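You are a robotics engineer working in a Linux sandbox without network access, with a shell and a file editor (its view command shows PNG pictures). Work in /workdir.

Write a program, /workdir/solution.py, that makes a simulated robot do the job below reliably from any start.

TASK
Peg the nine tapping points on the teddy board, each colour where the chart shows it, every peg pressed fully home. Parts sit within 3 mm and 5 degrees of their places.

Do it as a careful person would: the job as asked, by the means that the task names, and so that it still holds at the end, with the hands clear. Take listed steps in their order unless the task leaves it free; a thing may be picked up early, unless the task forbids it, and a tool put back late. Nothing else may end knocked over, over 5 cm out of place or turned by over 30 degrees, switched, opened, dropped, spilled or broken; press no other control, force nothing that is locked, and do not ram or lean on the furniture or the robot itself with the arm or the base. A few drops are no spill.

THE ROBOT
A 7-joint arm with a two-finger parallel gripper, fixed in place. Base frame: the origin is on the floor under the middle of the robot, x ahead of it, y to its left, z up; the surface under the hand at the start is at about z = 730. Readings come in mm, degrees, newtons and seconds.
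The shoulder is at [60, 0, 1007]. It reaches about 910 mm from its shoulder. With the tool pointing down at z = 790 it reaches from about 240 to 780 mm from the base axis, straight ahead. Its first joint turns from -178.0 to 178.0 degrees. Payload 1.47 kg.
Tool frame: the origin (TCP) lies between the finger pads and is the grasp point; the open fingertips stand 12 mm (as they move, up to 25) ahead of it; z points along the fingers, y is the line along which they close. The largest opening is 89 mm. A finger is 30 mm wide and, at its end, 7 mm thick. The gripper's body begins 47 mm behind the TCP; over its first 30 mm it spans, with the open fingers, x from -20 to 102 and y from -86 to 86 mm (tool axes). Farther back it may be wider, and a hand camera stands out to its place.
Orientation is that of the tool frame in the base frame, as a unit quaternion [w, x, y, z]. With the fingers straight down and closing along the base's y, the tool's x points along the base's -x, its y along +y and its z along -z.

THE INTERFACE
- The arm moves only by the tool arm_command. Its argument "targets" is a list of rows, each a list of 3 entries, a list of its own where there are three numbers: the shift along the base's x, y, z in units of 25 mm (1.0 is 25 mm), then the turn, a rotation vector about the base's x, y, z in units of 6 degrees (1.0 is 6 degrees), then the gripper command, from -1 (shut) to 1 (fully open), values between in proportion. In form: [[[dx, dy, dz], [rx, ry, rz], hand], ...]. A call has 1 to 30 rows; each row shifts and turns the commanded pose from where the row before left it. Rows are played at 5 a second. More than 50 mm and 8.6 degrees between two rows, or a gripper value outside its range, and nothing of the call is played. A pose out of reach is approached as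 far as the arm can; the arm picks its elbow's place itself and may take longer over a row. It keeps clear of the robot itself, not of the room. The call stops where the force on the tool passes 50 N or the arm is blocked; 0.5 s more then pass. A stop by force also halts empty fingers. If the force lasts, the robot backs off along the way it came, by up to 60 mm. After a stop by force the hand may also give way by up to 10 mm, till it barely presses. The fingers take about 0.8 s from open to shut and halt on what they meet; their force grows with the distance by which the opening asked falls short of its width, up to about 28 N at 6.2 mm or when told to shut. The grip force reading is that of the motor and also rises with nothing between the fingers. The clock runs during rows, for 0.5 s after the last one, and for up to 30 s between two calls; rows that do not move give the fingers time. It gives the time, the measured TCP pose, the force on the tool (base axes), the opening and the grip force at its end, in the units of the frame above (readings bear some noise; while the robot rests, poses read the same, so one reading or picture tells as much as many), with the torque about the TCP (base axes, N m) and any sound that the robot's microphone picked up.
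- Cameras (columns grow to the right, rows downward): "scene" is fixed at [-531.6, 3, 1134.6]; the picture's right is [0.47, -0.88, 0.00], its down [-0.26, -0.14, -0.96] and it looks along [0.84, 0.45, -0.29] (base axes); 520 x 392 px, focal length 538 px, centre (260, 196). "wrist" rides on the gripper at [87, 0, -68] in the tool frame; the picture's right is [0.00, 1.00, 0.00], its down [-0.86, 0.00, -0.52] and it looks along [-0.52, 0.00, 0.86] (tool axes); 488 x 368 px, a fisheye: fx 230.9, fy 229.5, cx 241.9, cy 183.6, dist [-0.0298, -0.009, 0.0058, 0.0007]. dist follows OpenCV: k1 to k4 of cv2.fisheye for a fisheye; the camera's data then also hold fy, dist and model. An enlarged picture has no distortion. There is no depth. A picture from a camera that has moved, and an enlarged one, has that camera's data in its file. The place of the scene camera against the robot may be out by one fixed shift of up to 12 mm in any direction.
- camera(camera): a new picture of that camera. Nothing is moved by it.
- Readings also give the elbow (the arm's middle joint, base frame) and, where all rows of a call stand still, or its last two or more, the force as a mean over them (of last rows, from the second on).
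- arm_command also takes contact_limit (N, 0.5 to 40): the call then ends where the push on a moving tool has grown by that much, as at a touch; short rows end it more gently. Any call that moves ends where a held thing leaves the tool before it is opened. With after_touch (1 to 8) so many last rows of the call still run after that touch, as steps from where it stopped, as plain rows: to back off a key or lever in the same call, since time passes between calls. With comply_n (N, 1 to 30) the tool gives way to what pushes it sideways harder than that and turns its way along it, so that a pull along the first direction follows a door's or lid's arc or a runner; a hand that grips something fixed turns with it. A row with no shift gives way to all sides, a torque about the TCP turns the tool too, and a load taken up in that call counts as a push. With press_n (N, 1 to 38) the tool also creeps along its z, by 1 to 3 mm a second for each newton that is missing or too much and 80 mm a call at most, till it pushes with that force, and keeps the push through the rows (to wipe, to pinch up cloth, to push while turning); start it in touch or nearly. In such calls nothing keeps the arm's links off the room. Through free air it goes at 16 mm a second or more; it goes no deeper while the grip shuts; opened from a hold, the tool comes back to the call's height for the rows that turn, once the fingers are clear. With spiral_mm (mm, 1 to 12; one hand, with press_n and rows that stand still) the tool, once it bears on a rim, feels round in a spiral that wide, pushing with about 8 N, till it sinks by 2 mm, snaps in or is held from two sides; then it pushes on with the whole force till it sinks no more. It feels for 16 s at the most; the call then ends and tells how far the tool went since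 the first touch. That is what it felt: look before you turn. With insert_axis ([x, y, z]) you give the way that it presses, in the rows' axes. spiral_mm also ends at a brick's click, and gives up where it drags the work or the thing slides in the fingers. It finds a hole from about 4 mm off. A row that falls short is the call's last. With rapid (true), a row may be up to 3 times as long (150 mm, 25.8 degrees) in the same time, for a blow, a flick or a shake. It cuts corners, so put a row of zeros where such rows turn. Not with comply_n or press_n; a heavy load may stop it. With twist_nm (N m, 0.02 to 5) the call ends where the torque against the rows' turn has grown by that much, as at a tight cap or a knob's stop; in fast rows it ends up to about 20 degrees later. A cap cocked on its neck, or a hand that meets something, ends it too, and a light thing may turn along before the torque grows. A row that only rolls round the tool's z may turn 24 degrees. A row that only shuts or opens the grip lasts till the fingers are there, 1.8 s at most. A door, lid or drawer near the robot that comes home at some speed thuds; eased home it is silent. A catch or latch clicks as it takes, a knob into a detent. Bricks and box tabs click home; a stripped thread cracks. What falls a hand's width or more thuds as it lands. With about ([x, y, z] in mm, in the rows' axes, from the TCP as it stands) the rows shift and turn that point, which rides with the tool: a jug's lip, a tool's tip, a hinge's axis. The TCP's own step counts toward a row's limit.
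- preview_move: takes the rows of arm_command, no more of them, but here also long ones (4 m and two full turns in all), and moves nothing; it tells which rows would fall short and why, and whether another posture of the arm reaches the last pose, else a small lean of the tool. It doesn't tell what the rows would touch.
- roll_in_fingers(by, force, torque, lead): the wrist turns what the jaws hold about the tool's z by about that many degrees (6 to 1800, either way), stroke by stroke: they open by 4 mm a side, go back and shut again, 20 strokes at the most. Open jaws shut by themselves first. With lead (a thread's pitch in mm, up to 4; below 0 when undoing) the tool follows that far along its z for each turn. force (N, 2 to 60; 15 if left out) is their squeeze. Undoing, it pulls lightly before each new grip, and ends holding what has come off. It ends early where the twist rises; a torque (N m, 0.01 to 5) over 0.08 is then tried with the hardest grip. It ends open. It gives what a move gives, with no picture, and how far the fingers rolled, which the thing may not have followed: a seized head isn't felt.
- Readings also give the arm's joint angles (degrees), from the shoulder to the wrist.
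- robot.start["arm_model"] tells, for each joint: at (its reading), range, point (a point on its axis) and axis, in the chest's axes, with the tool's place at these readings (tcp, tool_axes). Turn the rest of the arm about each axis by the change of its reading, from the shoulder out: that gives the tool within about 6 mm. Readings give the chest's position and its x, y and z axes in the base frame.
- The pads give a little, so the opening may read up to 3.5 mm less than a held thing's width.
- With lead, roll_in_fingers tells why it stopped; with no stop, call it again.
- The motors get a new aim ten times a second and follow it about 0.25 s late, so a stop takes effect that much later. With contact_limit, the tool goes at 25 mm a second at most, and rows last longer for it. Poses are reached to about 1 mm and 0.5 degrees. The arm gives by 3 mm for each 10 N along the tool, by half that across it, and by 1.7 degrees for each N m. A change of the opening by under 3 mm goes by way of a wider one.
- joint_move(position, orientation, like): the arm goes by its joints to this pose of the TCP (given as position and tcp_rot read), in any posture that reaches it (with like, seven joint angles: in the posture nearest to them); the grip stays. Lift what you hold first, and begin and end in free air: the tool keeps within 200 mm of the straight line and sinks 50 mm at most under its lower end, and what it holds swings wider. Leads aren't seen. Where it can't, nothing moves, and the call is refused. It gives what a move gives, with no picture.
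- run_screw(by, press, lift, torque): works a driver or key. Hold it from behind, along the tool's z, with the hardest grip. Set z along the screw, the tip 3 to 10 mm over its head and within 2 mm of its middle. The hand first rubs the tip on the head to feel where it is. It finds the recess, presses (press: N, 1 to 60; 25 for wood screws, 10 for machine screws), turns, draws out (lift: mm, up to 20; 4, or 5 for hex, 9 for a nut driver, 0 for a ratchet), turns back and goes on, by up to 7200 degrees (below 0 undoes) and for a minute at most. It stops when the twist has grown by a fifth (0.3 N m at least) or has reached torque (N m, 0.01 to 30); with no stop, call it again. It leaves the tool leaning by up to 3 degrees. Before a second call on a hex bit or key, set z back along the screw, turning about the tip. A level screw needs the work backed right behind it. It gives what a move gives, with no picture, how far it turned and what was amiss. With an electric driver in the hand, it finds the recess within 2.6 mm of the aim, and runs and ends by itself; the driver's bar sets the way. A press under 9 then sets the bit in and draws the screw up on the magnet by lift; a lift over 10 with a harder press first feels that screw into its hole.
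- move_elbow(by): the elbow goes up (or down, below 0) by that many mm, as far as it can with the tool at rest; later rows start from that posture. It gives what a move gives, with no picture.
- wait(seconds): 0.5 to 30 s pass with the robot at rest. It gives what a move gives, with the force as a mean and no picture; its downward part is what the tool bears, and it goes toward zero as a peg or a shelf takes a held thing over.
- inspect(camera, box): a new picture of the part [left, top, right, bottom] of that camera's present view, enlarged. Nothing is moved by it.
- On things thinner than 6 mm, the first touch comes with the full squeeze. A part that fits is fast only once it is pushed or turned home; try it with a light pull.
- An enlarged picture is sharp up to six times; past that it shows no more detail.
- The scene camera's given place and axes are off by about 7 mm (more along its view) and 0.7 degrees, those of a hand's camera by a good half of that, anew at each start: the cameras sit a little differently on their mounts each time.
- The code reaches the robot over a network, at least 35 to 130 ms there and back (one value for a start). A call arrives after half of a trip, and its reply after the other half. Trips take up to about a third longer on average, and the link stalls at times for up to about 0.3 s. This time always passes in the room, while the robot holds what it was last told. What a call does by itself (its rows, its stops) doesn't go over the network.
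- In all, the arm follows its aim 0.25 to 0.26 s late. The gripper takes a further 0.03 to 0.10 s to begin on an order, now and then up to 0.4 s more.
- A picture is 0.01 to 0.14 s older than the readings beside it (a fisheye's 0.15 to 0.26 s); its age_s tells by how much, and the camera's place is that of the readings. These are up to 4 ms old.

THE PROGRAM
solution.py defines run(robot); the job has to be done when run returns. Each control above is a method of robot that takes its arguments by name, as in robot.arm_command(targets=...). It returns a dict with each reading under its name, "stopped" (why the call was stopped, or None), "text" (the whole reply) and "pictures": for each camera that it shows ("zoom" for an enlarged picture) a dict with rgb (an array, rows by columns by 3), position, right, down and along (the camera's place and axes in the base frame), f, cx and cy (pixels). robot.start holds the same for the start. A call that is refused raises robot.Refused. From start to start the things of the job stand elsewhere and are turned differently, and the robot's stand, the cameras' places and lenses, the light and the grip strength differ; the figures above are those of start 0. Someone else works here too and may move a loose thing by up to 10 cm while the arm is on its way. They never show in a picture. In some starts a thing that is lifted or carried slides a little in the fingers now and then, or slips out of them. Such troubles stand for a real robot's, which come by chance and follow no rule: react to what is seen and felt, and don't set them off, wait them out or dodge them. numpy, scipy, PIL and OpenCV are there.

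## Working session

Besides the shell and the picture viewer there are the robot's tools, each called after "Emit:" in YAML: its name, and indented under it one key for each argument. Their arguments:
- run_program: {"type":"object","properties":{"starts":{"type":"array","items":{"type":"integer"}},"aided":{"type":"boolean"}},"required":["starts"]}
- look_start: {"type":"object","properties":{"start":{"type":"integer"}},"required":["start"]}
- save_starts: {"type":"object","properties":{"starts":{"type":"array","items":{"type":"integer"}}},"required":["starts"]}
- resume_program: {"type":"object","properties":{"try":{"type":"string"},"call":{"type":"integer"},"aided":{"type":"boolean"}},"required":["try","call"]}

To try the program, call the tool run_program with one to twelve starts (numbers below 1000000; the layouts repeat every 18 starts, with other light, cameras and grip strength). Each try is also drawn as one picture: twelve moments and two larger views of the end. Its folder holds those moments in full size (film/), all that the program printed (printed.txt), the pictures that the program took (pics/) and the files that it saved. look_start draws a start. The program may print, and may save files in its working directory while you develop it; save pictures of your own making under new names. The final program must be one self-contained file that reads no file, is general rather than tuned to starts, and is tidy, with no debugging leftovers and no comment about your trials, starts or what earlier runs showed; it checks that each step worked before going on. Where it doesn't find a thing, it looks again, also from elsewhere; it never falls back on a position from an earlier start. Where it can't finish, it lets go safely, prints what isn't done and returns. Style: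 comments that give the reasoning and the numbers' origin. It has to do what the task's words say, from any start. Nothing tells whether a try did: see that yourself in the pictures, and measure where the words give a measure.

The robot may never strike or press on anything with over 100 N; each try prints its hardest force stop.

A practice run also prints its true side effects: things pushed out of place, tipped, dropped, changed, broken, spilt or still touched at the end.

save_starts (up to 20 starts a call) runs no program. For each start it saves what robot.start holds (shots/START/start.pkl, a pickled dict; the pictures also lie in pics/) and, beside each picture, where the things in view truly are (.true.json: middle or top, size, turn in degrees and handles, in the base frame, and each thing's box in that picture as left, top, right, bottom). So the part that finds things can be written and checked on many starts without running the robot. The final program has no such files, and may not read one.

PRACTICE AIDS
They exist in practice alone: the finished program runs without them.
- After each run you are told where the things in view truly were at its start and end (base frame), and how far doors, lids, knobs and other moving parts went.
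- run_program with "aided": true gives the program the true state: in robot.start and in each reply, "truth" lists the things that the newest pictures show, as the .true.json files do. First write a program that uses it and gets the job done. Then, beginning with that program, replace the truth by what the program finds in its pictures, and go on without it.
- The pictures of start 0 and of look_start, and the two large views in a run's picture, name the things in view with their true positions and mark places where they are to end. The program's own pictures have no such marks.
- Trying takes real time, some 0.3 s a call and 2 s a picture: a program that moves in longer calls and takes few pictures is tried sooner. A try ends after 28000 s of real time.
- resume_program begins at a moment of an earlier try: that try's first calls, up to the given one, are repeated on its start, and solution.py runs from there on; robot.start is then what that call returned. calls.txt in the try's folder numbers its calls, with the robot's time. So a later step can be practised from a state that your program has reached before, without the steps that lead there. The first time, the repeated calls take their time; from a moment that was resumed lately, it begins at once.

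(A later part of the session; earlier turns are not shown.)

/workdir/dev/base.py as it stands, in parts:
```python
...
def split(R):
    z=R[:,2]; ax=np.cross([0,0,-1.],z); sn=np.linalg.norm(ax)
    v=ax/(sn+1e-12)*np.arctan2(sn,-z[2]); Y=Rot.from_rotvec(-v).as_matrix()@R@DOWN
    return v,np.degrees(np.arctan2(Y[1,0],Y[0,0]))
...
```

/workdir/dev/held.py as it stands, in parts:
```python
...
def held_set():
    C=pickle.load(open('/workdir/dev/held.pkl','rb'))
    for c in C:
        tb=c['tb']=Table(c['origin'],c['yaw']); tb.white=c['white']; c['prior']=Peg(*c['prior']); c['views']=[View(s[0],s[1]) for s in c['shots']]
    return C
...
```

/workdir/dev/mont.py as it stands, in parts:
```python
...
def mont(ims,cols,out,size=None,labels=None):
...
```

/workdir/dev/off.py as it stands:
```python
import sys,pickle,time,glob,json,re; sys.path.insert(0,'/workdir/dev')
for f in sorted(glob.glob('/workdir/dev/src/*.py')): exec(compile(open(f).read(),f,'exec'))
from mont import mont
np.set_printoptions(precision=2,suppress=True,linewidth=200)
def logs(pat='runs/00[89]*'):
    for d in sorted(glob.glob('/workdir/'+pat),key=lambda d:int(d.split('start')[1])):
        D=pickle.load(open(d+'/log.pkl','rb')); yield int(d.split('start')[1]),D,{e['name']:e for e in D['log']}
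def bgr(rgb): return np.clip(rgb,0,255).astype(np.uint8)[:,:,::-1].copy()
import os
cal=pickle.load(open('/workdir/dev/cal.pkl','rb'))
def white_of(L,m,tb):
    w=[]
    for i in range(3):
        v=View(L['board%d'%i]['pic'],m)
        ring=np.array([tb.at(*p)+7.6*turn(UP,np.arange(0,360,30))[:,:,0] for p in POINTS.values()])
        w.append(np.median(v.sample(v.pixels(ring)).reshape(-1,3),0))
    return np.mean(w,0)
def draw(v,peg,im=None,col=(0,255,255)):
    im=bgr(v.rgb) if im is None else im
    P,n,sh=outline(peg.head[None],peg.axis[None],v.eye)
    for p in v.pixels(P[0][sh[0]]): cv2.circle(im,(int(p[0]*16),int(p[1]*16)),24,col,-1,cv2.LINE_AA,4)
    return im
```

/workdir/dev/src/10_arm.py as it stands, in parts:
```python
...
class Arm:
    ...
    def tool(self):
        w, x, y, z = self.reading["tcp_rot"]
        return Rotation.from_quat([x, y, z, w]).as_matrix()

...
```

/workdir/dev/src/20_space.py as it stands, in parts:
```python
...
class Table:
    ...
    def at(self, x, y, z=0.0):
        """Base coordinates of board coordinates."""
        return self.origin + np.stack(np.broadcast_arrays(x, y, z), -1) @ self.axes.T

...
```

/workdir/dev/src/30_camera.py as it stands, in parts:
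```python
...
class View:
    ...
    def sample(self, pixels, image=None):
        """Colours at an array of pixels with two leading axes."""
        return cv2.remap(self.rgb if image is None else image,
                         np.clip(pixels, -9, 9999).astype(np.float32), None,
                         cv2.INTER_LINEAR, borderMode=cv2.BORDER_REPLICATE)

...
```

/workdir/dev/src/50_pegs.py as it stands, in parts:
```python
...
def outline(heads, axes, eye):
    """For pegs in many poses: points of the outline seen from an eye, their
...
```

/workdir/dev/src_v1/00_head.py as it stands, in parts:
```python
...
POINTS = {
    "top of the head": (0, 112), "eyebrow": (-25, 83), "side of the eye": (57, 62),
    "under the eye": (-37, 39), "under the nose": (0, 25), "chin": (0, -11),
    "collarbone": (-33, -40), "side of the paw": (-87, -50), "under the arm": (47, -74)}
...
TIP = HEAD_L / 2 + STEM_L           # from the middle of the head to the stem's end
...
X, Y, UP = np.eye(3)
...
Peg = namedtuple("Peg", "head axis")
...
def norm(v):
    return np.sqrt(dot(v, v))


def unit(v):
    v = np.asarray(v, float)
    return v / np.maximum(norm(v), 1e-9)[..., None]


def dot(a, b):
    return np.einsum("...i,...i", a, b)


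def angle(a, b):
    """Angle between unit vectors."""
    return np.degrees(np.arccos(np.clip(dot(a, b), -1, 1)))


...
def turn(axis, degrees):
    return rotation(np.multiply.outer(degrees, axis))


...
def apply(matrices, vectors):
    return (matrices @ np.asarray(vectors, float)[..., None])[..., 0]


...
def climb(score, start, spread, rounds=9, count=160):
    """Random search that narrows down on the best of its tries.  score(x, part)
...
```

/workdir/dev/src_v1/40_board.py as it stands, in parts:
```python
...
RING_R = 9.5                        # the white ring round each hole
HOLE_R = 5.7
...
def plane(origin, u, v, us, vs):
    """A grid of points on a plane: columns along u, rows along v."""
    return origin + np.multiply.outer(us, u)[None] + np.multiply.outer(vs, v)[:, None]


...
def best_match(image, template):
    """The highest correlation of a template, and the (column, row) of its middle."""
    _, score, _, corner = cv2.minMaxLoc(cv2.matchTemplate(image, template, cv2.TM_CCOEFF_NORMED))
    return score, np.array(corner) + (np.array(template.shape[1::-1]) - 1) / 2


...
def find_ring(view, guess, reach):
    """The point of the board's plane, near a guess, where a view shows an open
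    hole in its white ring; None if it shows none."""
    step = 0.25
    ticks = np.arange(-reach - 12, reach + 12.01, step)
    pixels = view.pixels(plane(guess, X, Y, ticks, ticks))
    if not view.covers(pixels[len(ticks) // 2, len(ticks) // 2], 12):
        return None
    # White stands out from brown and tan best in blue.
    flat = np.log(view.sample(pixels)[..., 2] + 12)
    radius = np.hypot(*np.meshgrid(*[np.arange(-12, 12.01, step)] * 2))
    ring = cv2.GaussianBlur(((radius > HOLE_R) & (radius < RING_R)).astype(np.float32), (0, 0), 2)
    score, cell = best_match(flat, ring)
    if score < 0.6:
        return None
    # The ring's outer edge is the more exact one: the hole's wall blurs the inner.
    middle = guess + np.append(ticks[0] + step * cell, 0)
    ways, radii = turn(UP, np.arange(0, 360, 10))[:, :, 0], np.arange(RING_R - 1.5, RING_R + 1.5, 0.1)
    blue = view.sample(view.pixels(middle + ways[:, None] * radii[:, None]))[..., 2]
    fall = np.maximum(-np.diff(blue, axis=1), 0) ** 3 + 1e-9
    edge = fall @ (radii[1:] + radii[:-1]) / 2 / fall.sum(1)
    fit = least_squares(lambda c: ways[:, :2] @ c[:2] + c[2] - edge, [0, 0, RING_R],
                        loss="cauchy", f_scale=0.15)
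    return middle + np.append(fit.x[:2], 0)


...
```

```bash
cd /workdir; ls runs/011_start4; grep -n -A9 '^press ' runs/011_start4/log.txt | cut -c1-230 | head -120
```

```text
calls.txt
film
film.png
log.pkl
log.txt
pics
printed.txt
solution.py
89:press red cpu 24
90-   #54 t102 6 [0.0, 0.0, 0.0] {'press_n': 5} -> [411.0, 340.6, 792.8] F [-0.35, -0.48, 2.21] gap 17.5  
91-   #55 t104 6 [0.0, 0.0, 0.0] {'press_n': 10} -> [411.3, 340.4, 787.2] F [-1.62, -1.35, 6.25] gap 17.5  heard: snap
92-let_go red cpu 24
93-   #56 t105 2 [0.0, 0.0, 2.5]  -> [411.2, 340.4, 787.2] F [0.3, 0.0, 0.0] gap 17.5  
94-   #57 t106 3 [0.0, 0.0, 0.0]  -> [411.2, 340.4, 787.2] F [-0.08, 0.09, 0.15] gap 24.3  
95-   #58 t108 4 [0.0, -0.0, 18.0]  -> [411.4, 341.7, 805.3] F [0.2, 0.1, 0.6] gap 24.9  
96-   #59 t108 2 [0.0, 0.0, 18.7]  -> [410.7, 341.5, 823.8] F [0.4, 0.3, -0.3] gap 24.9  
97-  ~ plan ('orange', 0.0, True)
98-peg_in orange cpu 24
--
131:press orange cpu 25
132-   #77 t135 4 [-0.6, -0.4, 0.0]  -> [572.2, 251.7, 797.0] F [-0.67, 0.01, 0.51] gap 18.0  
133-   #78 t136 6 [0.0, 0.0, 0.0] {'press_n': 5} -> [572.3, 251.8, 792.9] F [-1.04, -0.41, 2.53] gap 18.0  
134-   #79 t138 6 [0.0, 0.0, 0.0] {'press_n': 10} -> [572.4, 251.7, 787.2] F [-2.86, -1.22, 6.29] gap 18.0  heard: snap
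135-let_go orange cpu 25
136-   #80 t139 2 [0.0, 0.0, 2.5]  -> [572.4, 251.7, 787.2] F [-0.1, 0.2, 0.5] gap 18.0  
137-   #81 t141 3 [0.0, 0.0, 0.0]  -> [572.3, 251.7, 787.2] F [-0.24, -0.09, 0.2] gap 24.4  
138-   #82 t142 5 [0.0, 0.0, 18.0]  -> [571.5, 251.8, 804.9] F [-0.3, 0.6, -0.1] gap 24.4  
139-   #83 t143 2 [0.0, 0.0, 19.1]  -> [572.0, 252.5, 823.7] F [0.1, 0.3, 0.7] gap 24.4  
140-  ~ plan ('yellow', 0.0, True)
--
179:press yellow cpu 26
180-   #106 t182 6 [0.0, 0.0, 0.0] {'press_n': 5} -> [544.3, 276.0, 789.6] F [-1.85, -0.81, 4.51] gap 17.4  
181-   #107 t184 4 [-0.6, -0.2, 0.0]  -> [544.3, 276.0, 789.6] F [-2.09, -0.68, 4.03] gap 17.4  
182-   #108 t185 4 [-0.6, -0.2, 0.0]  -> [544.1, 276.0, 789.6] F [0.75, -0.45, 2.85] gap 17.4  
183-   #109 t187 6 [0.0, 0.0, 0.0] {'press_n': 10} -> [543.7, 276.0, 786.1] F [-1.34, -1.23, 7.13] gap 17.4  heard: snap
184-let_go yellow cpu 26
185-   #110 t188 2 [0.0, 0.0, 2.9]  -> [543.7, 276.0, 786.1] F [0.2, -1.5, 4.0] gap 17.4  
186-   #111 t189 3 [0.0, 0.0, 0.0]  -> [543.2, 276.0, 784.4] F [0.13, -0.06, 0.72] gap 24.4  
187-   #112 t191 5 [0.0, -0.0, 18.0]  -> [542.6, 276.5, 802.3] F [0.8, 0.4, 0.2] gap 24.4  
188-   #113 t192 3 [0.0, 0.0, 21.7]  -> [542.2, 275.6, 823.6] F [0.1, 0.0, -0.6] gap 24.4  
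--
227:press green cpu 28
228-   #135 t222 4 [-0.3, 0.8, 0.0]  -> [521.8, 192.9, 797.0] F [1.25, 1.93, 1.81] gap 17.8  
229-   #136 t223 4 [0.4, 0.6, 0.0]  -> [521.9, 193.0, 796.9] F [-0.18, 1.51, 2.55] gap 17.8  
230-   #137 t225 6 [0.0, 0.0, 0.0] {'press_n': 5} -> [522.1, 192.9, 793.4] F [-0.13, 0.76, 2.72] gap 17.8  
231-   #138 t227 6 [0.0, 0.0, 0.0] {'press_n': 10} -> [522.1, 193.2, 787.6] F [-1.54, 0.23, 6.17] gap 17.8  heard: snap
232-let_go green cpu 28
233-   #139 t228 2 [0.0, 0.0, 2.5]  -> [522.0, 193.2, 787.6] F [0.7, 0.3, 0.9] gap 17.8  
234-   #140 t229 3 [0.0, 0.0, 0.0]  -> [522.0, 193.2, 787.6] F [-0.09, 0.04, 0.19] gap 24.4  
235-   #141 t231 5 [-0.0, 0.0, 18.0]  -> [522.3, 192.8, 806.0] F [-0.3, 0.4, -0.3] gap 24.4  
236-   #142 t232 2 [0.0, 0.0, 18.0]  -> [521.8, 192.8, 824.7] F [0.1, -0.4, 1.0] gap 24.4  
--
282:press blue cpu 29
283-   #167 t266 6 [0.0, 0.0, 0.0] {'press_n': 5} -> [498.3, 290.8, 797.0] F [0.19, 1.5, 3.22] gap 17.5  
284-   #168 t268 6 [0.0, 0.0, 0.0] {'press_n': 10} -> [498.5, 290.2, 793.8] F [-0.81, 0.65, 7.92] gap 17.5  
285-   #169 t270 6 [0.0, 0.0, 0.0] {'press_n': 11} -> [498.6, 290.2, 793.5] F [-2.35, -0.02, 11.03] gap 17.5  
286-   #170 t271 4 [-0.7, -0.0, 0.0]  -> [498.6, 290.2, 793.5] F [-2.8, -0.35, 11.35] gap 17.5  
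287-   #171 t272 4 [-0.8, -0.1, 0.0]  -> [498.5, 290.2, 793.4] F [-1.95, -1.16, 11.83] gap 17.5  
288-   #172 t274 6 [0.0, 0.0, 0.0] {'press_n': 13} -> [498.2, 290.3, 793.1] F [-1.29, -0.78, 12.58] gap 17.5  
289-let_go blue cpu 29
290-   #173 t275 2 [0.0, 0.0, 5.0]  -> [498.1, 290.2, 793.2] F [1.9, 1.0, 3.4] gap 17.5  
291-   #174 t277 3 [0.0, 0.0, 0.0]  -> [498.1, 290.0, 793.1] F [-0.03, 0.16, 0.21] gap 24.3  
--
333:press purple cpu 31
334-   #199 t317 6 [0.0, 0.0, 0.0] {'press_n': 5} -> [485.0, 250.1, 789.5] F [-1.26, -0.54, 4.89] gap 17.8  
335-   #200 t319 6 [0.0, 0.0, 0.0] {'press_n': 10} -> [484.9, 250.1, 785.9] F [-2.43, -1.34, 7.1] gap 17.8  heard: snap
336-let_go purple cpu 31
337-   #201 t320 2 [0.0, 0.0, 2.8]  -> [484.9, 250.1, 785.9] F [-1.2, -1.4, 5.7] gap 17.8  
338-   #202 t322 3 [0.0, 0.0, 0.0]  -> [484.8, 250.1, 785.9] F [0.19, 0.13, 0.0] gap 24.5  
339-   #203 t324 5 [-0.1, -0.0, 18.0]  -> [484.6, 250.3, 802.6] F [-0.1, 0.5, 0.5] gap 24.5  
340-   #204 t325 3 [0.0, 0.0, 21.4]  -> [484.3, 250.1, 824.2] F [0.4, -0.2, 0.1] gap 24.3  
341-  ~ plan ('pink', 0.1, True)
342-peg_in pink cpu 31
--
377:press pink cpu 32
378-   #224 t354 4 [0.8, -0.7, 0.0]  -> [452.1, 251.8, 795.5] F [0.74, -1.25, 2.59] gap 17.5  
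379-   #225 t356 6 [0.0, 0.0, 0.0] {'press_n': 5} -> [452.1, 251.6, 791.9] F [-0.13, -0.3, 2.61] gap 17.5  
380-   #226 t357 6 [0.0, 0.0, 0.0] {'press_n': 10} -> [452.1, 251.6, 786.2] F [-1.82, -1.0, 6.26] gap 17.5  heard: snap
381-let_go pink cpu 32
382-   #227 t358 2 [0.0, 0.0, 2.5]  -> [452.0, 251.6, 786.2] F [1.1, 0.3, 0.2] gap 17.5  
383-   #228 t360 3 [0.0, 0.0, 0.0]  -> [452.0, 251.6, 786.2] F [0.19, -0.06, 0.17] gap 24.4  
384-   #229 t361 5 [-0.0, 0.0, 18.0]  -> [451.7, 251.7, 804.7] F [-0.2, 0.0, -1.0] gap 24.4  
385-   #230 t362 2 [0.0, 0.0, 19.3]  -> [451.9, 252.2, 823.4] F [0.2, -0.3, -0.6] gap 24.4  
386-  ~ plan ('white', 0.0, True)
--
423:press white cpu 33
424-   #251 t391 6 [0.0, 0.0, 0.0] {'press_n': 5} -> [419.9, 283.0, 792.2] F [-0.74, -0.45, 3.01] gap 17.9  
425-   #252 t392 6 [0.0, 0.0, 0.0] {'press_n': 10} -> [420.1, 283.1, 787.2] F [-2.09, -0.7, 6.43] gap 17.9  heard: snap
426-let_go white cpu 33
427-   #253 t394 2 [0.0, 0.0, 2.6]  -> [420.0, 283.1, 787.2] F [0.4, 0.8, 0.4] gap 17.9  
428-   #254 t395 3 [0.0, 0.0, 0.0]  -> [420.0, 283.1, 787.2] F [-0.05, -0.03, -0.04] gap 24.5  
429-   #255 t396 5 [-0.0, 0.1, 18.0]  -> [419.4, 282.1, 805.4] F [-0.7, 0.1, -0.4] gap 24.5  
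430-   #256 t398 2 [0.0, 0.0, 18.6]  -> [419.2, 282.6, 824.5] F [0.3, -1.1, 0.3] gap 24.5  
431-  ~ plan ('black', 0.2, True)
432-peg_in black cpu 33
--
467:press black cpu 34
468-   #276 t429 4 [0.6, 0.7, 0.0]  -> [385.0, 205.3, 794.9] F [-0.62, -0.89, 1.54] gap 17.7  
469-   #277 t431 6 [0.0, 0.0, 0.0] {'press_n': 5} -> [384.8, 205.3, 793.0] F [-1.87, -1.35, 3.59] gap 17.7  
470-   #278 t432 4 [-0.6, -0.4, 0.0]  -> [384.8, 205.3, 793.0] F [-2.3, -1.61, 4.58] gap 17.7  
471-   #279 t433 4 [-0.7, -0.5, 0.0]  -> [384.7, 205.2, 792.9] F [-0.69, -0.32, 4.38] gap 17.7  
472-   #280 t435 6 [0.0, 0.0, 0.0] {'press_n': 10} -> [384.8, 205.4, 788.5] F [-1.55, -0.59, 6.27] gap 17.7  heard: snap
473-let_go black cpu 34
474-   #281 t436 2 [0.0, 0.0, 2.5]  -> [384.7, 205.4, 788.4] F [2.0, 0.7, -0.2] gap 17.7  
475-   #282 t438 3 [0.0, 0.0, 0.0]  -> [384.0, 204.9, 788.4] F [0.21, 0.39, -0.18] gap 24.7  
476-   #283 t439 5 [-0.0, -0.0, 18.0]  -> [383.5, 204.8, 806.1] F [0.6, -0.3, -0.6] gap 24.7  
--
499:press blue cpu 35
500-   #296 t456 4 [-0.3, -0.4, 0.0]  -> [498.6, 287.9, 793.0] F [0.56, -2.14, 0.03] gap 17.6  
501-   #297 t457 4 [0.2, -0.6, 0.0]  -> [498.7, 287.8, 793.0] F [0.34, -1.12, 0.17] gap 17.6  
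502-   #298 t459 6 [0.0, 0.0, 0.0] {'press_n': 5} -> [498.4, 287.8, 791.7] F [-1.12, -0.81, 4.02] gap 17.6  
503-   #299 t461 6 [0.0, 0.0, 0.0] {'press_n': 10} -> [498.4, 287.6, 786.8] F [-2.19, -1.73, 6.68] gap 17.6  heard: snap
504-let_go blue cpu 35
505-   #300 t462 2 [0.0, 0.0, 2.7]  -> [498.4, 287.6, 786.7] F [-1.0, -1.0, 2.9] gap 17.6  
506-   #301 t463 3 [0.0, 0.0, 0.0]  -> [498.5, 287.7, 785.9] F [-0.22, -0.09, 0.26] gap 24.7  
507-   #302 t465 5 [0.0, 0.0, 18.0]  -> [498.0, 287.6, 803.8] F [0.3, -0.1, -0.2] gap 24.7  
508-   #303 t466 3 [0.0, 0.0, 20.2]  -> [497.8, 286.5, 824.3] F [0.4, -0.1, 0.3] gap 24.7  
```

```bash
cd /workdir; grep -n -B3 -A12 'fell short' runs/011_start3/log.txt runs/011_start3/printed.txt | cut -c1-250 | head -60; grep -n -A3 'TROUBLE' runs/011_start*/log.txt | cut -c1-200
```

```text
runs/011_start3/printed.txt-1-purple: the peg has slid too far in the fingers
runs/011_start3/printed.txt-2-purple: no place to put the peg down
runs/011_start3/printed.txt:3:no view of the field at (-227, -52): the arm fell short of its pose
runs/011_start3/printed.txt-4-all nine pegs are home
runs/011_start3/printed.txt-5-t=635 calls=417 cpu=51 tries 112113111
runs/011_start0/log.txt:461:TROUBLE in grasp the peg is no longer where it was
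runs/011_start0/log.txt:462:TROUBLE in peg_in the peg is no longer where it was
runs/011_start0/log.txt-463-recover red cpu 38
runs/011_start0/log.txt-464-let_go red cpu 38
runs/011_start0/log.txt-465-   #265 t427 5 [-0.0, 0.0, 18.0]  -> [499.6, 682.5, 837.5] F [-0.8, 0.8, -0.3] gap 25.7  
--
runs/011_start3/log.txt:319:TROUBLE in insert the peg has slid too far in the fingers
runs/011_start3/log.txt:320:TROUBLE in peg_in the peg has slid too far in the fingers
runs/011_start3/log.txt-321-recover purple cpu 36
runs/011_start3/log.txt-322-set_aside purple cpu 36
runs/011_start3/log.txt-323-lift  cpu 36
--
runs/011_start3/log.txt:326:TROUBLE in set_aside no place to put the peg down
runs/011_start3/log.txt-327-   #188 t311 30 [0.0, 0.0, -73.7] {'contact_limit': 2} -> [239.6, 490.8, 799.0] F [0.4, 1.1, 0.9] gap 18.0 stopped in row 14: the force on the tool changed by as much as w 
runs/011_start3/log.txt-328-let_go purple cpu 36
runs/011_start3/log.txt-329-   #189 t313 3 [0.0, 0.0, 0.0]  -> [239.6, 490.8, 799.0] F [0.1, -0.07, 0.01] gap 24.5  
```

```bash
cd /workdir; cat > dev/t20.py <<'EOF'
exec(open('/workdir/dev/held.py').read().split("if __name__")[0])
C=held_set()
def rs(view,guess,reach,clip):
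    step=.25
    ticks = np.arange(-reach - 12, reach + 12.01, step)
    pixels = view.pixels(plane(guess, X, Y, ticks, ticks))
    flat = np.log(view.sample(pixels)[..., 2] + 12)
    if clip: flat=np.maximum(flat,np.percentile(flat,clip)).astype(np.float32)
    radius = np.hypot(*np.meshgrid(*[np.arange(-12, 12.01, step)] * 2))
    ring = cv2.GaussianBlur(((radius > HOLE_R) & (radius < RING_R)).astype(np.float32), (0, 0), 2)
    score, cell = best_match(flat, ring)
    return score,ticks[0]+step*cell,view.sample(pixels)
ims=[];lab=[]
for c in C:
    v=c['views'][0]; s=c['shots'][0]; head=s[2]+s[3]@c['prior'].head
    name=min(POINTS,key=lambda p:norm((c['tb'].at(*POINTS[p])-head)[:2])); h=c['tb'].at(*POINTS[name])
    if norm((h-head)[:2])>6: continue
    r=[rs(v,h,6,k) for k in (0,50,65)]
    off=[max(rs(v,h+d,6,k)[0] for d in (np.array([13,0,0]),np.array([0,13,0]),np.array([-13,0,0]),np.array([0,-13,0]))) for k in (0,50,65)]
    print(c['d'],c['n'],name,'ang %.0f'%angle(unit(v.eye-h),UP),[(round(a[0],2),a[1].round(1).tolist()) for a in r],np.round(off,2))
    if r[0][0]<.72: ims.append(bgr(r[0][2])); lab.append('%s %d'%(c['d'][4:],c['n']))
mont(ims,5,'/workdir/dev/t.png',250,labels=lab)
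EOF
export OMP_NUM_THREADS=1; python3 dev/t20.py
```

```text
011_start0 63 top of the head ang 36 [(0.71, [0.2, 0.5]), (0.9, [0.2, 0.2]), (0.9, [0.2, 0.2])] [0.29 0.23 0.22]
011_start0 90 eyebrow ang 30 [(0.75, [0.8, 0.0]), (0.93, [0.8, 0.2]), (0.93, [0.8, 0.2])] [0.25 0.21 0.22]
011_start0 114 side of the eye ang 30 [(0.71, [0.2, 0.0]), (0.94, [0.2, 0.0]), (0.94, [0.2, 0.0])] [0.27 0.2  0.2 ]
011_start0 141 under the eye ang 35 [(0.7, [0.2, -0.5]), (0.94, [0.2, -0.5]), (0.94, [0.2, -0.5])] [0.23 0.19 0.19]
011_start0 165 under the nose ang 40 [(0.63, [-0.2, 0.2]), (0.86, [-0.2, 0.2]), (0.86, [-0.2, 0.2])] [0.27 0.33 0.31]
011_start0 194 chin ang 24 [(0.75, [0.8, 0.0]), (0.9, [0.8, 0.0]), (0.9, [0.8, 0.0])] [0.23 0.23 0.22]
011_start0 222 collarbone ang 30 [(0.78, [0.0, 0.5]), (0.88, [0.0, 0.5]), (0.89, [0.0, 0.5])] [0.25 0.21 0.21]
011_start0 248 under the arm ang 25 [(0.72, [0.0, -0.5]), (0.92, [0.2, -0.5]), (0.92, [0.2, -0.5])] [0.29 0.25 0.25]
011_start0 311 side of the paw ang 55 [(0.79, [0.0, 0.8]), (0.88, [0.0, 0.8]), (0.86, [0.0, 0.8])] [0.17 0.16 0.16]
011_start3 68 side of the paw ang 31 [(0.77, [0.5, 0.0]), (0.8, [0.5, 0.0]), (0.66, [0.2, 0.0])] [0.17 0.19 0.2 ]
011_start3 101 top of the head ang 37 [(0.83, [0.0, -0.2]), (0.93, [0.0, -0.2]), (0.93, [0.0, -0.2])] [0.25 0.21 0.22]
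011_start3 125 side of the eye ang 30 [(0.78, [0.0, -0.5]), (0.86, [0.0, -0.5]), (0.87, [0.0, -0.5])] [0.24 0.22 0.2 ]
011_start3 151 under the eye ang 40 [(0.73, [-0.2, -0.2]), (0.94, [-0.2, -0.2]), (0.94, [-0.2, -0.2])] [0.25 0.18 0.18]
011_start3 177 under the nose ang 16 [(0.59, [0.2, -0.2]), (0.74, [0.0, 0.0]), (0.73, [0.0, 0.0])] [0.31 0.25 0.21]
011_start3 183 under the nose ang 38 [(0.54, [0.2, 0.0]), (0.78, [0.2, -0.2]), (0.79, [0.2, -0.2])] [0.27 0.19 0.19]
011_start3 207 chin ang 30 [(0.83, [0.2, -0.2]), (0.9, [0.2, -0.2]), (0.89, [0.2, -0.2])] [0.2  0.22 0.23]
011_start3 263 collarbone ang 35 [(0.78, [0.2, -0.5]), (0.93, [0.2, -0.5]), (0.93, [0.2, -0.5])] [0.22 0.18 0.19]
011_start3 294 under the arm ang 32 [(0.79, [-0.2, -0.2]), (0.92, [-0.2, -0.5]), (0.92, [-0.2, -0.5])] [0.25 0.22 0.19]
011_start3 344 under the nose ang 30 [(0.54, [0.0, 0.0]), (0.83, [0.0, 0.0]), (0.83, [-0.2, 0.0])] [0.3  0.19 0.2 ]
011_start3 352 under the nose ang 35 [(0.55, [0.0, 0.2]), (0.83, [-0.2, 0.5]), (0.83, [-0.2, 0.5])] [0.29 0.22 0.21]
011_start3 399 eyebrow ang 30 [(0.78, [0.0, -0.2]), (0.93, [0.0, -0.2]), (0.93, [0.0, -0.2])] [0.34 0.24 0.23]
011_start4 48 side of the paw ang 38 [(0.81, [-0.5, -0.5]), (0.91, [-0.5, -0.5]), (0.9, [-0.5, -0.5])] [0.23 0.25 0.19]
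011_start4 72 top of the head ang 31 [(0.91, [-0.5, 0.2]), (0.96, [-0.5, 0.2]), (0.95, [-0.5, 0.2])] [0.22 0.18 0.18]
011_start4 98 eyebrow ang 31 [(0.85, [0.0, 0.2]), (0.93, [0.0, 0.2]), (0.94, [0.0, 0.2])] [0.26 0.23 0.23]
011_start4 127 side of the eye ang 31 [(0.87, [0.0, 0.2]), (0.96, [0.0, 0.0]), (0.96, [0.0, 0.0])] [0.25 0.19 0.18]
011_start4 156 under the eye ang 20 [(0.88, [-0.5, -0.2]), (0.95, [-0.5, -0.2]), (0.95, [-0.5, -0.2])] [0.23 0.18 0.21]
011_start4 162 under the eye ang 30 [(0.86, [-0.2, 0.0]), (0.93, [-0.2, 0.0]), (0.93, [-0.2, 0.0])] [0.24 0.23 0.21]
011_start4 192 under the nose ang 32 [(0.67, [-0.2, 0.0]), (0.87, [-0.2, 0.0]), (0.87, [-0.2, 0.0])] [0.29 0.29 0.26]
011_start4 219 chin ang 37 [(0.81, [0.0, -0.2]), (0.94, [0.0, -0.5]), (0.94, [0.0, -0.5])] [0.26 0.19 0.19]
011_start4 246 collarbone ang 31 [(0.83, [0.0, -0.2]), (0.95, [0.0, -0.2]), (0.95, [0.0, -0.2])] [0.22 0.19 0.19]
011_start4 271 under the arm ang 26 [(0.76, [0.2, 0.0]), (0.94, [0.2, -0.2]), (0.94, [0.2, -0.2])] [0.29 0.22 0.21]
011_start9 63 side of the paw ang 22 [(0.78, [-0.5, 0.0]), (0.88, [-0.5, 0.0]), (0.88, [-0.5, 0.0])] [0.3  0.27 0.25]
011_start9 69 side of the paw ang 32 [(0.77, [-0.5, 0.0]), (0.9, [-0.2, 0.0]), (0.91, [-0.2, -0.2])] [0.25 0.25 0.23]
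011_start9 100 top of the head ang 31 [(0.82, [-0.5, 0.0]), (0.93, [-0.5, 0.0]), (0.93, [-0.5, 0.0])] [0.26 0.21 0.2 ]
011_start9 124 eyebrow ang 31 [(0.74, [0.5, 0.5]), (0.94, [0.5, 0.5]), (0.94, [0.5, 0.5])] [0.27 0.21 0.21]
011_start9 147 side of the eye ang 31 [(0.74, [0.2, 0.0]), (0.93, [0.2, 0.2]), (0.94, [0.2, 0.2])] [0.24 0.17 0.17]
011_start9 170 under the eye ang 36 [(0.73, [0.5, -0.5]), (0.93, [0.5, -0.2]), (0.94, [0.5, -0.2])] [0.24 0.18 0.18]
011_start9 196 under the nose ang 31 [(0.6, [0.8, -0.2]), (0.9, [0.8, -0.2]), (0.91, [0.8, -0.2])] [0.38 0.26 0.24]
011_start9 204 under the nose ang 31 [(0.59, [0.2, 0.0]), (0.91, [0.2, 0.0]), (0.91, [0.2, 0.0])] [0.37 0.27 0.26]
011_start9 229 chin ang 26 [(0.75, [0.0, 0.2]), (0.92, [0.0, 0.2]), (0.92, [0.0, 0.2])] [0.25 0.21 0.22]
011_start9 252 collarbone ang 36 [(0.74, [-0.2, 0.0]), (0.94, [-0.2, 0.0]), (0.94, [-0.2, 0.0])] [0.23 0.18 0.17]
011_start9 277 under the arm ang 31 [(0.74, [0.0, 0.0]), (0.94, [0.0, 0.0]), (0.94, [0.0, 0.0])] [0.25 0.23 0.23]
```

```bash
cd /workdir; python3 - <<'EOF'
p='dev/src/40_board.py'; s=open(p).read()
s=s.replace("""    # White stands out from brown and tan best in blue.
    flat = np.log(view.sample(pixels)[..., 2] + 12)
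""","""    # White stands out from brown and tan best in blue; dark print is levelled off.
    flat = np.log(view.sample(pixels)[..., 2] + 12)
    flat = np.maximum(flat, np.median(flat))
""").replace("""    if score < 0.6:
        return None
""","""    if score < 0.55:                # a ring scores over 0.7, other print under 0.35
        return None
""")
open(p,'w').write(s)
EOF
cat > dev/t21.py <<'EOF'
exec(open('/workdir/dev/held.py').read().split("if __name__")[0])
C=[c for c in held_set() if c['first']]
class Edges:
    def __init__(s,view,white):
        s.view=view; s.roots=np.sqrt(cv2.GaussianBlur(view.rgb,(0,0),.8)/np.float32(white))
    def __call__(s,heads,axes,width):
        view=s.view
        points,outward,shown=outline(heads,axes,view.eye)
        middle=view.pixels(points); step=view.pixels(points+outward)-middle
        width=max(width,.8/np.median(norm(step)))
        i,o=view.sample(middle-width*step,s.roots),view.sample(middle+width*step,s.roots)
        return norm(i-o),shown,i,o
def fit2(shots,held,mode,pen=.012,base=.35):
    def poses(x): return held.head+x[:,:3],apply(turn(Y,x[:,3]),held.axis)
    def score(x,part):
        heads,axes=poses(x)
        R=[e(place+heads@tool.T,axes@tool.T,.22+1.2*part**2) for e,place,tool in shots]
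        E=np.array([r[0] for r in R]); shown=R[0][1]
        if mode=='mean': g=(E/(E+.03)).mean(0)
        elif mode=='min': E=E.min(0); g=E/(E+.03)
        elif mode=='geo': E=np.sqrt(E.prod(0)); g=E/(E+.03)
        elif mode=='same':
            E=E.min(0); d=norm(R[0][2]-R[1][2]); g=E/(E+.03)/(1+(d/.12)**2)
        return ((g-base)*shown).mean(1)-pen*np.log1p(dot(x,x/np.array([3,1,3,6])**2))
    tries=np.random.default_rng(0).normal(size=(3000,4))*[4,0,4,12]
    starts=[np.zeros(4),*tries[np.argsort(-score(tries,1))[:2]]]
    F=[climb(score,st,np.array([1.5,.4,1.5,5])) for st in starts]
    sc,x=max(F,key=lambda f:f[0])
    return Peg(*(p[0] for p in poses(x[None]))),sc,F[0][0]
rnd=np.random.default_rng(1)
if __name__=='__main__':
  for mode,base in [(a.split(':')[0],float(a.split(':')[1])) for a in sys.argv[1:]]:
    rnd=np.random.default_rng(1); res=[];res2=[]
    for c in C:
        shots=[(Edges(v,c['white']),s[2],s[3]) for v,s in zip(c['views'],c['shots'])]; P=c['prior']
        h,sc,s0=fit2(shots,P,mode,base=base)
        tip=lambda p:p.head+TIP*p.axis
        def e(h):
            d=tip(h)-tip(P); return norm(d-(d@P.axis)*P.axis),d@P.axis,angle(h.axis,P.axis)
        res.append((*e(h),sc))
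        if e(h)[0]>2 or e(h)[2]>6: print(' ',mode,c['d'],c['n'],c['colour'],np.round(e(h),1),round(sc,2),round(s0,2),'slant %.0f'%np.degrees(np.arctan2(P.axis[0],P.axis[2])))
        d=rnd.normal(size=3)*[2,0,3]; Q=Peg(P.head+d,turn(Y,rnd.normal()*8)@P.axis)
        h,sc,s0=fit2(shots,Q,mode,base=base); res2.append((*e(h),sc,e(Q)[0]))
        if e(h)[0]>3 or e(h)[2]>8: print('    pert',mode,c['d'],c['n'],c['colour'],np.round(e(h),1),'from',np.round(e(Q),1),round(sc,2),round(s0,2),'slant %.0f'%np.degrees(np.arctan2(P.axis[0],P.axis[2])))
    print(mode,base,'true prior',np.percentile(np.abs(res),[10,50,90,100],axis=0).T.round(2).tolist()); print(mode,'perturbed',np.percentile(np.abs(res2),[50,90,100],axis=0).T.round(2).tolist())
EOF
export OMP_NUM_THREADS=1; (python3 dev/t21.py mean:.35 min:.3 > /tmp/a.txt &  python3 dev/t21.py geo:.35 same:.3 > /tmp/b.txt; wait); cat /tmp/a.txt /tmp/b.txt
```

```text
    pert mean 011_start0 194 pink [ 6.3  2.2 17.1] from [4.  3.6 8.1] 0.34 0.34 slant -8
  mean 011_start3 177 purple [10.5 -3.2 21.7] 0.28 0.28 slant -23
  mean 011_start3 322 purple [ 4.9 -0.1  5.4] 0.43 0.43 slant 52
  mean 011_start4 156 blue [2.6 0.8 9.5] 0.33 0.33 slant -16
    pert mean 011_start4 271 black [12.6 -1.7 33.7] from [ 4.1 -7.8  4.9] 0.31 0.25 slant -8
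  mean 011_start9 63 red [ 4.5  0.6 10.8] 0.35 0.35 slant -14
    pert mean 011_start9 63 red [14.4 -4.  31.6] from [ 6.1 -5.   4.7] 0.35 0.34 slant -14
mean 0.35 true prior [[0.63, 1.08, 1.73, 10.48], [0.07, 0.33, 0.9, 3.19], [0.15, 0.58, 2.28, 21.67], [0.35, 0.4, 0.44, 0.45]]
mean perturbed [[0.96, 1.92, 14.41], [0.75, 2.56, 4.0], [0.93, 3.49, 33.71], [0.39, 0.42, 0.45], [2.62, 5.77, 7.91]]
    pert min 011_start0 194 pink [ 5.   2.4 13.6] from [4.  3.6 8.1] 0.35 0.35 slant -8
  min 011_start3 177 purple [ 3.5  3.6 14.1] 0.27 0.24 slant -23
    pert min 011_start3 263 white [3.9 4.2 0.1] from [2.9 0.6 6.1] 0.3 0.27 slant 8
  min 011_start3 322 purple [ 4.6 -0.   5.4] 0.46 0.46 slant 52
    pert min 011_start3 322 purple [ 6.5 -0.1  5.4] from [ 1.5 -1.   7.2] 0.45 0.42 slant 52
    pert min 011_start9 63 red [14.4 -3.9 32. ] from [ 6.1 -5.   4.7] 0.32 0.32 slant -14
min 0.3 true prior [[0.59, 1.02, 1.53, 4.57], [0.1, 0.42, 1.16, 3.6], [0.21, 0.59, 1.95, 14.08], [0.37, 0.41, 0.45, 0.48]]
min perturbed [[0.98, 2.19, 14.41], [0.57, 2.63, 4.22], [1.01, 2.79, 32.0], [0.4, 0.44, 0.47], [2.62, 5.77, 7.91]]
    pert geo 011_start0 194 pink [ 6.4  2.2 17.2] from [4.  3.6 8.1] 0.35 0.35 slant -8
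  geo 011_start3 177 purple [10.8 -3.2 22.5] 0.29 0.29 slant -23
  geo 011_start3 322 purple [ 5.  -0.1  5.4] 0.43 0.43 slant 52
  geo 011_start4 156 blue [ 3.7  0.9 12.9] 0.32 0.32 slant -16
    pert geo 011_start4 156 blue [14.7 -5.1 36.6] from [ 3.6 -3.7 12.1] 0.3 0.29 slant -16
    pert geo 011_start4 271 black [12.2 -1.5 32.8] from [ 4.1 -7.8  4.9] 0.31 0.25 slant -8
  geo 011_start9 63 red [ 6.6 -0.5 13.1] 0.35 0.35 slant -14
    pert geo 011_start9 63 red [14.5 -4.1 31.6] from [ 6.1 -5.   4.7] 0.35 0.34 slant -14
geo 0.35 true prior [[0.58, 1.04, 1.99, 10.76], [0.04, 0.31, 0.95, 3.24], [0.1, 0.59, 2.2, 22.46], [0.35, 0.4, 0.44, 0.46]]
geo perturbed [[1.02, 2.88, 14.67], [0.75, 2.7, 5.12], [0.95, 8.06, 36.63], [0.39, 0.43, 0.46], [2.62, 5.77, 7.91]]
    pert same 011_start0 63 orange [ 4.6  0.7 12. ] from [ 4.   0.7 10.4] 0.15 0.15 slant 8
  same 011_start0 290 red [2.7 0.9 2.3] 0.13 0.13 slant -97
  same 011_start3 101 orange [ 2.6 -0.2  5.6] 0.25 0.25 slant 8
    pert same 011_start3 101 orange [3.1 0.5 4.8] from [2.  0.  4.1] 0.24 0.24 slant 8
  same 011_start3 322 purple [5.1 0.5 3.2] 0.22 0.21 slant 52
    pert same 011_start3 322 purple [5.2 0.4 3.6] from [ 1.5 -1.   7.2] 0.24 0.21 slant 52
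    pert same 011_start4 72 orange [ 8.2  0.7 13.5] from [ 7.9  1.9 18. ] 0.24 0.24 slant -0
same 0.3 true prior [[0.52, 0.96, 1.74, 5.13], [0.21, 0.8, 1.51, 2.84], [0.16, 0.7, 1.66, 5.64], [0.17, 0.27, 0.31, 0.34]]
same perturbed [[1.11, 3.0, 8.18], [0.97, 2.98, 4.13], [1.07, 3.64, 13.5], [0.24, 0.3, 0.33], [2.62, 5.77, 7.91]]
```

```bash
cd /workdir; sed -n 372,440p runs/011_start3/log.txt | cut -c1-260; echo; sed -n 445,475p runs/011_start0/log.txt | cut -c1-260
```

```text
   #213 t345 6 [0.0, 0.0, 0.0] {'press_n': 10} -> [249.9, 449.7, 788.4] F [-0.24, -2.3, 6.52] gap 17.8  heard: snap
let_go pink cpu 37
   #214 t346 2 [0.0, 0.0, 2.6]  -> [249.9, 449.7, 788.3] F [0.0, -0.5, 0.8] gap 17.8  
   #215 t348 3 [0.0, 0.0, 0.0]  -> [248.7, 449.8, 788.6] F [-0.01, 0.1, 0.09] gap 24.7  
   #216 t349 5 [-0.0, -0.0, 18.0]  -> [249.7, 450.5, 806.6] F [0.4, 0.2, 0.5] gap 24.7  
   #217 t350 2 [0.0, 0.0, 17.4]  -> [249.8, 450.5, 823.7] F [0.5, -0.2, 0.2] gap 24.7  
  ~ plan ('yellow', inf, True)
  ~ plan ('white', 0.1, True)
peg_in white cpu 38
locate white cpu 38
   #218 t352 7 [-200.6, -55.7, 25.3]  -> [48.0, 395.7, 849.2] F [-0.74, -0.48, 0.3] gap 24.7  
   #219 inspect
   #220 t355 13 [-90.8, -79.2, -42.2]  -> [-26.3, 328.8, 815.3] F [0.2, -0.4, 0.0] gap 24.7  out of reach, approached as far as the arm can: row 10 (row 10: the arm would meet the robot's body; short by 12.0 mm and 5.0 degrees)
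   #221 t356 4 [-16.5, -12.3, -8.3]  -> [-26.2, 329.0, 815.3] F [-0.6, 0.3, -0.3] gap 24.7  out of reach, approached as far as the arm can: row 1 (row 1: the arm would meet the robot's body; short by 11.0 mm and 6.0 degrees)
survey  cpu 38
   #222 t358 7 [42.4, 111.3, 161.7]  -> [15.8, 442.0, 976.4] F [0.08, 0.09, 0.33] gap 24.7  
   #223 inspect
   #224 t361 11 [-59.6, -138.3, -34.6]  -> [-32.3, 326.1, 946.7] F [-0.8, 0.4, -0.3] gap 24.7  out of reach, approached as far as the arm can: row 8 (row 8: the arm would meet the robot's body; short by 9.0 mm and 3.0 degrees)
   #225 t362 4 [-11.5, -22.4, -4.9]  -> [-32.1, 326.2, 946.9] F [0.3, -0.6, 0.4] gap 24.7  out of reach, approached as far as the arm can: row 1 (row 1: the arm would meet the robot's body; short by 12.0 mm and 4.0 degrees)
  ~ possible_pegs ('white', [])
survey  cpu 38
   #226 t364 8 [112.0, 54.7, 30.4]  -> [79.1, 379.8, 980.4] F [0.33, 0.03, 0.24] gap 24.7  
   #227 inspect
   #228 t369 20 [17.7, -55.6, -3.4]  -> [98.3, 323.2, 975.0] F [-0.13, -0.28, -0.14] gap 24.7  
   #229 inspect
   #230 t371 7 [-1.4, 221.0, 2.0]  -> [96.5, 543.6, 978.2] F [0.44, 1.14, -0.11] gap 24.7  
   #231 inspect
   #232 t376 21 [-56.5, 40.5, -3.0]  -> [38.6, 584.3, 973.1] F [0.0, -0.23, -0.11] gap 24.7  
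   #233 inspect
   #234 t378 9 [101.9, 23.4, -31.0]  -> [141.0, 608.7, 942.5] F [0.12, 0.38, -0.06] gap 24.7  
   #235 inspect
   #236 t381 11 [95.8, -97.2, -0.4]  -> [236.7, 511.6, 943.4] F [-0.03, -0.28, 0.24] gap 24.7  
   #237 inspect
   #238 t383 7 [185.8, -62.8, -1.6]  -> [422.3, 447.2, 940.8] F [0.71, -0.22, 0.06] gap 24.7  
   #239 inspect
   #240 t386 11 [-91.8, 100.5, 1.3]  -> [330.8, 548.2, 942.5] F [0.17, 0.19, 0.07] gap 24.7  
   #241 inspect
   #242 t388 7 [23.9, -140.0, 6.3]  -> [354.1, 408.0, 948.9] F [0.23, -0.31, -0.03] gap 24.7  
   #243 inspect
   #244 t391 11 [68.3, -179.2, -7.1]  -> [423.6, 228.9, 941.4] F [0.18, -0.4, -0.1] gap 24.7  
   #245 inspect
   #246 t394 12 [-177.1, 95.4, 34.9]  -> [246.7, 325.0, 976.2] F [-0.47, -0.12, 0.34] gap 24.7  
   #247 inspect
   #248 t398 19 [-5.7, -71.7, -1.0]  -> [242.1, 252.8, 973.7] F [0.22, -0.16, -0.06] gap 24.7  
   #249 inspect
  ~ possible_pegs ('white', [(0.29, [-227.5, -51.6, -2.9], 0), (0.19, [-134.5, -461.6, -9.9], 88), (0.19, [-137.4, -477.6, -11.3], 79)])
   #250 t403 10 [-245.2, 163.1, -111.7]  -> [-5.1, 415.5, 861.6] F [-0.41, 0.39, 0.27] gap 24.7  
   #251 inspect
   #252 t406 11 [-46.1, 44.5, -19.6]  -> [-50.6, 459.7, 841.8] F [-0.07, -0.49, 0.14] gap 24.7  
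   #253 inspect
  ~ possible_pegs ('white', [(0.26, [-226.2, -51.3, -1.6], 0), (0.1, [-230.0, -72.0, -28.0], 33)])
= locate ('white', [-226.2, -51.3, -1.6], 'err [-0.3, 0.6, 0.4] tilt 0.3/0')
  ~ plan ('white', 0.1, True)
grasp white cpu 41
   #254 t409 8 [76.6, -48.9, -22.5]  -> [28.0, 411.2, 818.9] F [0.48, -0.16, -0.32] gap 25.7  
   #255 inspect
  ~ fit white 3 0.28 [0.0, -0.0, -0.3] 0.1
  ~ fit white 1 0.36 [0.2, -0.1, 0.1] 0.6
   #256 t410 3 [-1.9, -0.6, -21.0]  -> [24.9, 410.3, 798.7] F [-0.1, 0.1, -0.6] gap 25.7  
   #257 t413 10 [1.2, 0.2, -24.8] {'contact_limit': 4} -> [25.1, 410.4, 774.0] F [-0.1, 0.1, 0.5] gap 25.7  
   #258 t414 2 [0.6, 0.0, -0.0]  -> [26.1, 410.3, 773.5] F [0.0, -0.6, -0.8] gap 25.7  
   #259 t416 3 [0.0, 0.0, 0.0]  -> [26.1, 410.2, 773.4] F [0.05, 0.0, 0.08] gap 18.2  
= grasp ('white', [0.0, -0.0, 18.5], 7.7, 'lean 8', [-53.3, -14.3, 146.5, 138.1, 27.3, 35.1, 53.5])
lift  cpu 41
   #260 t417 6 [0.0, 0.0, 14.0] {'contact_limit': 10} -> [26.2, 410.2, 787.9] F [0.1, 0.3, 0.6] gap 18.2  
   #261 t419 4 [0.0, 0.0, 44.4]  -> [26.6, 410.8, 831.9] F [-0.9, -0.3, 0.0] gap 18.2  
insert white cpu 41
hover white cpu 41
   #262 t422 12 [192.7, 10.7, 0.4]  -> [216.9, 422.4, 832.5] F [-0.21, 0.36, -0.01] gap 18.2  

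   #258 t416 2 [0.0, 0.0, 18.7]  -> [294.9, 435.4, 824.7] F [0.8, -0.4, 0.0] gap 24.3  
  ~ plan ('red', 2.4, True)
peg_in red cpu 37
locate red cpu 37
   #259 t419 8 [134.4, 200.2, 19.2]  -> [429.7, 636.5, 842.6] F [0.06, 0.5, 0.35] gap 24.3  
   #260 inspect
   #261 t423 15 [1.7, 5.1, -14.4]  -> [430.6, 641.0, 830.0] F [-0.02, -0.42, -0.03] gap 24.3  
   #262 inspect
  ~ possible_pegs ('red', [(0.35, [252.9, 178.0, -2.1], 0)])
= locate ('red', [252.9, 178.0, -2.1], 'err [-0.2, -0.5, -0.1] tilt 0.2/0')
  ~ plan ('red', 2.4, True)
grasp red cpu 38
   #263 t425 7 [68.9, 41.7, -9.4]  -> [500.2, 683.6, 820.2] F [0.16, 0.24, 0.01] gap 25.7  
   #264 inspect
  ~ fit red 3 0.18 [0.0, 0.0, -0.0] 0.2
  ~ fit red 1 -0.17 [-0.5, -0.8, -0.3] 0.1
TROUBLE in grasp the peg is no longer where it was
TROUBLE in peg_in the peg is no longer where it was
recover red cpu 38
let_go red cpu 38
   #265 t427 5 [-0.0, 0.0, 18.0]  -> [499.6, 682.5, 837.5] F [-0.8, 0.8, -0.3] gap 25.7  
   #266 t428 2 [0.0, 0.0, 0.0]  -> [499.6, 682.6, 837.6] F [0.03, 0.12, -0.07] gap 25.7  
  ~ plan ('red', 2.4, True)
peg_in red cpu 38
locate red cpu 38
   #267 t430 6 [-33.6, -102.0, -26.7]  -> [464.4, 581.5, 811.0] F [0.05, -0.49, 0.34] gap 25.7  
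   #268 inspect
   #269 t432 8 [-33.2, 60.3, 16.1]  -> [433.9, 642.3, 826.3] F [0.04, -0.13, 0.39] gap 25.7  
   #270 inspect
  ~ possible_pegs ('red', [])
survey  cpu 38
```

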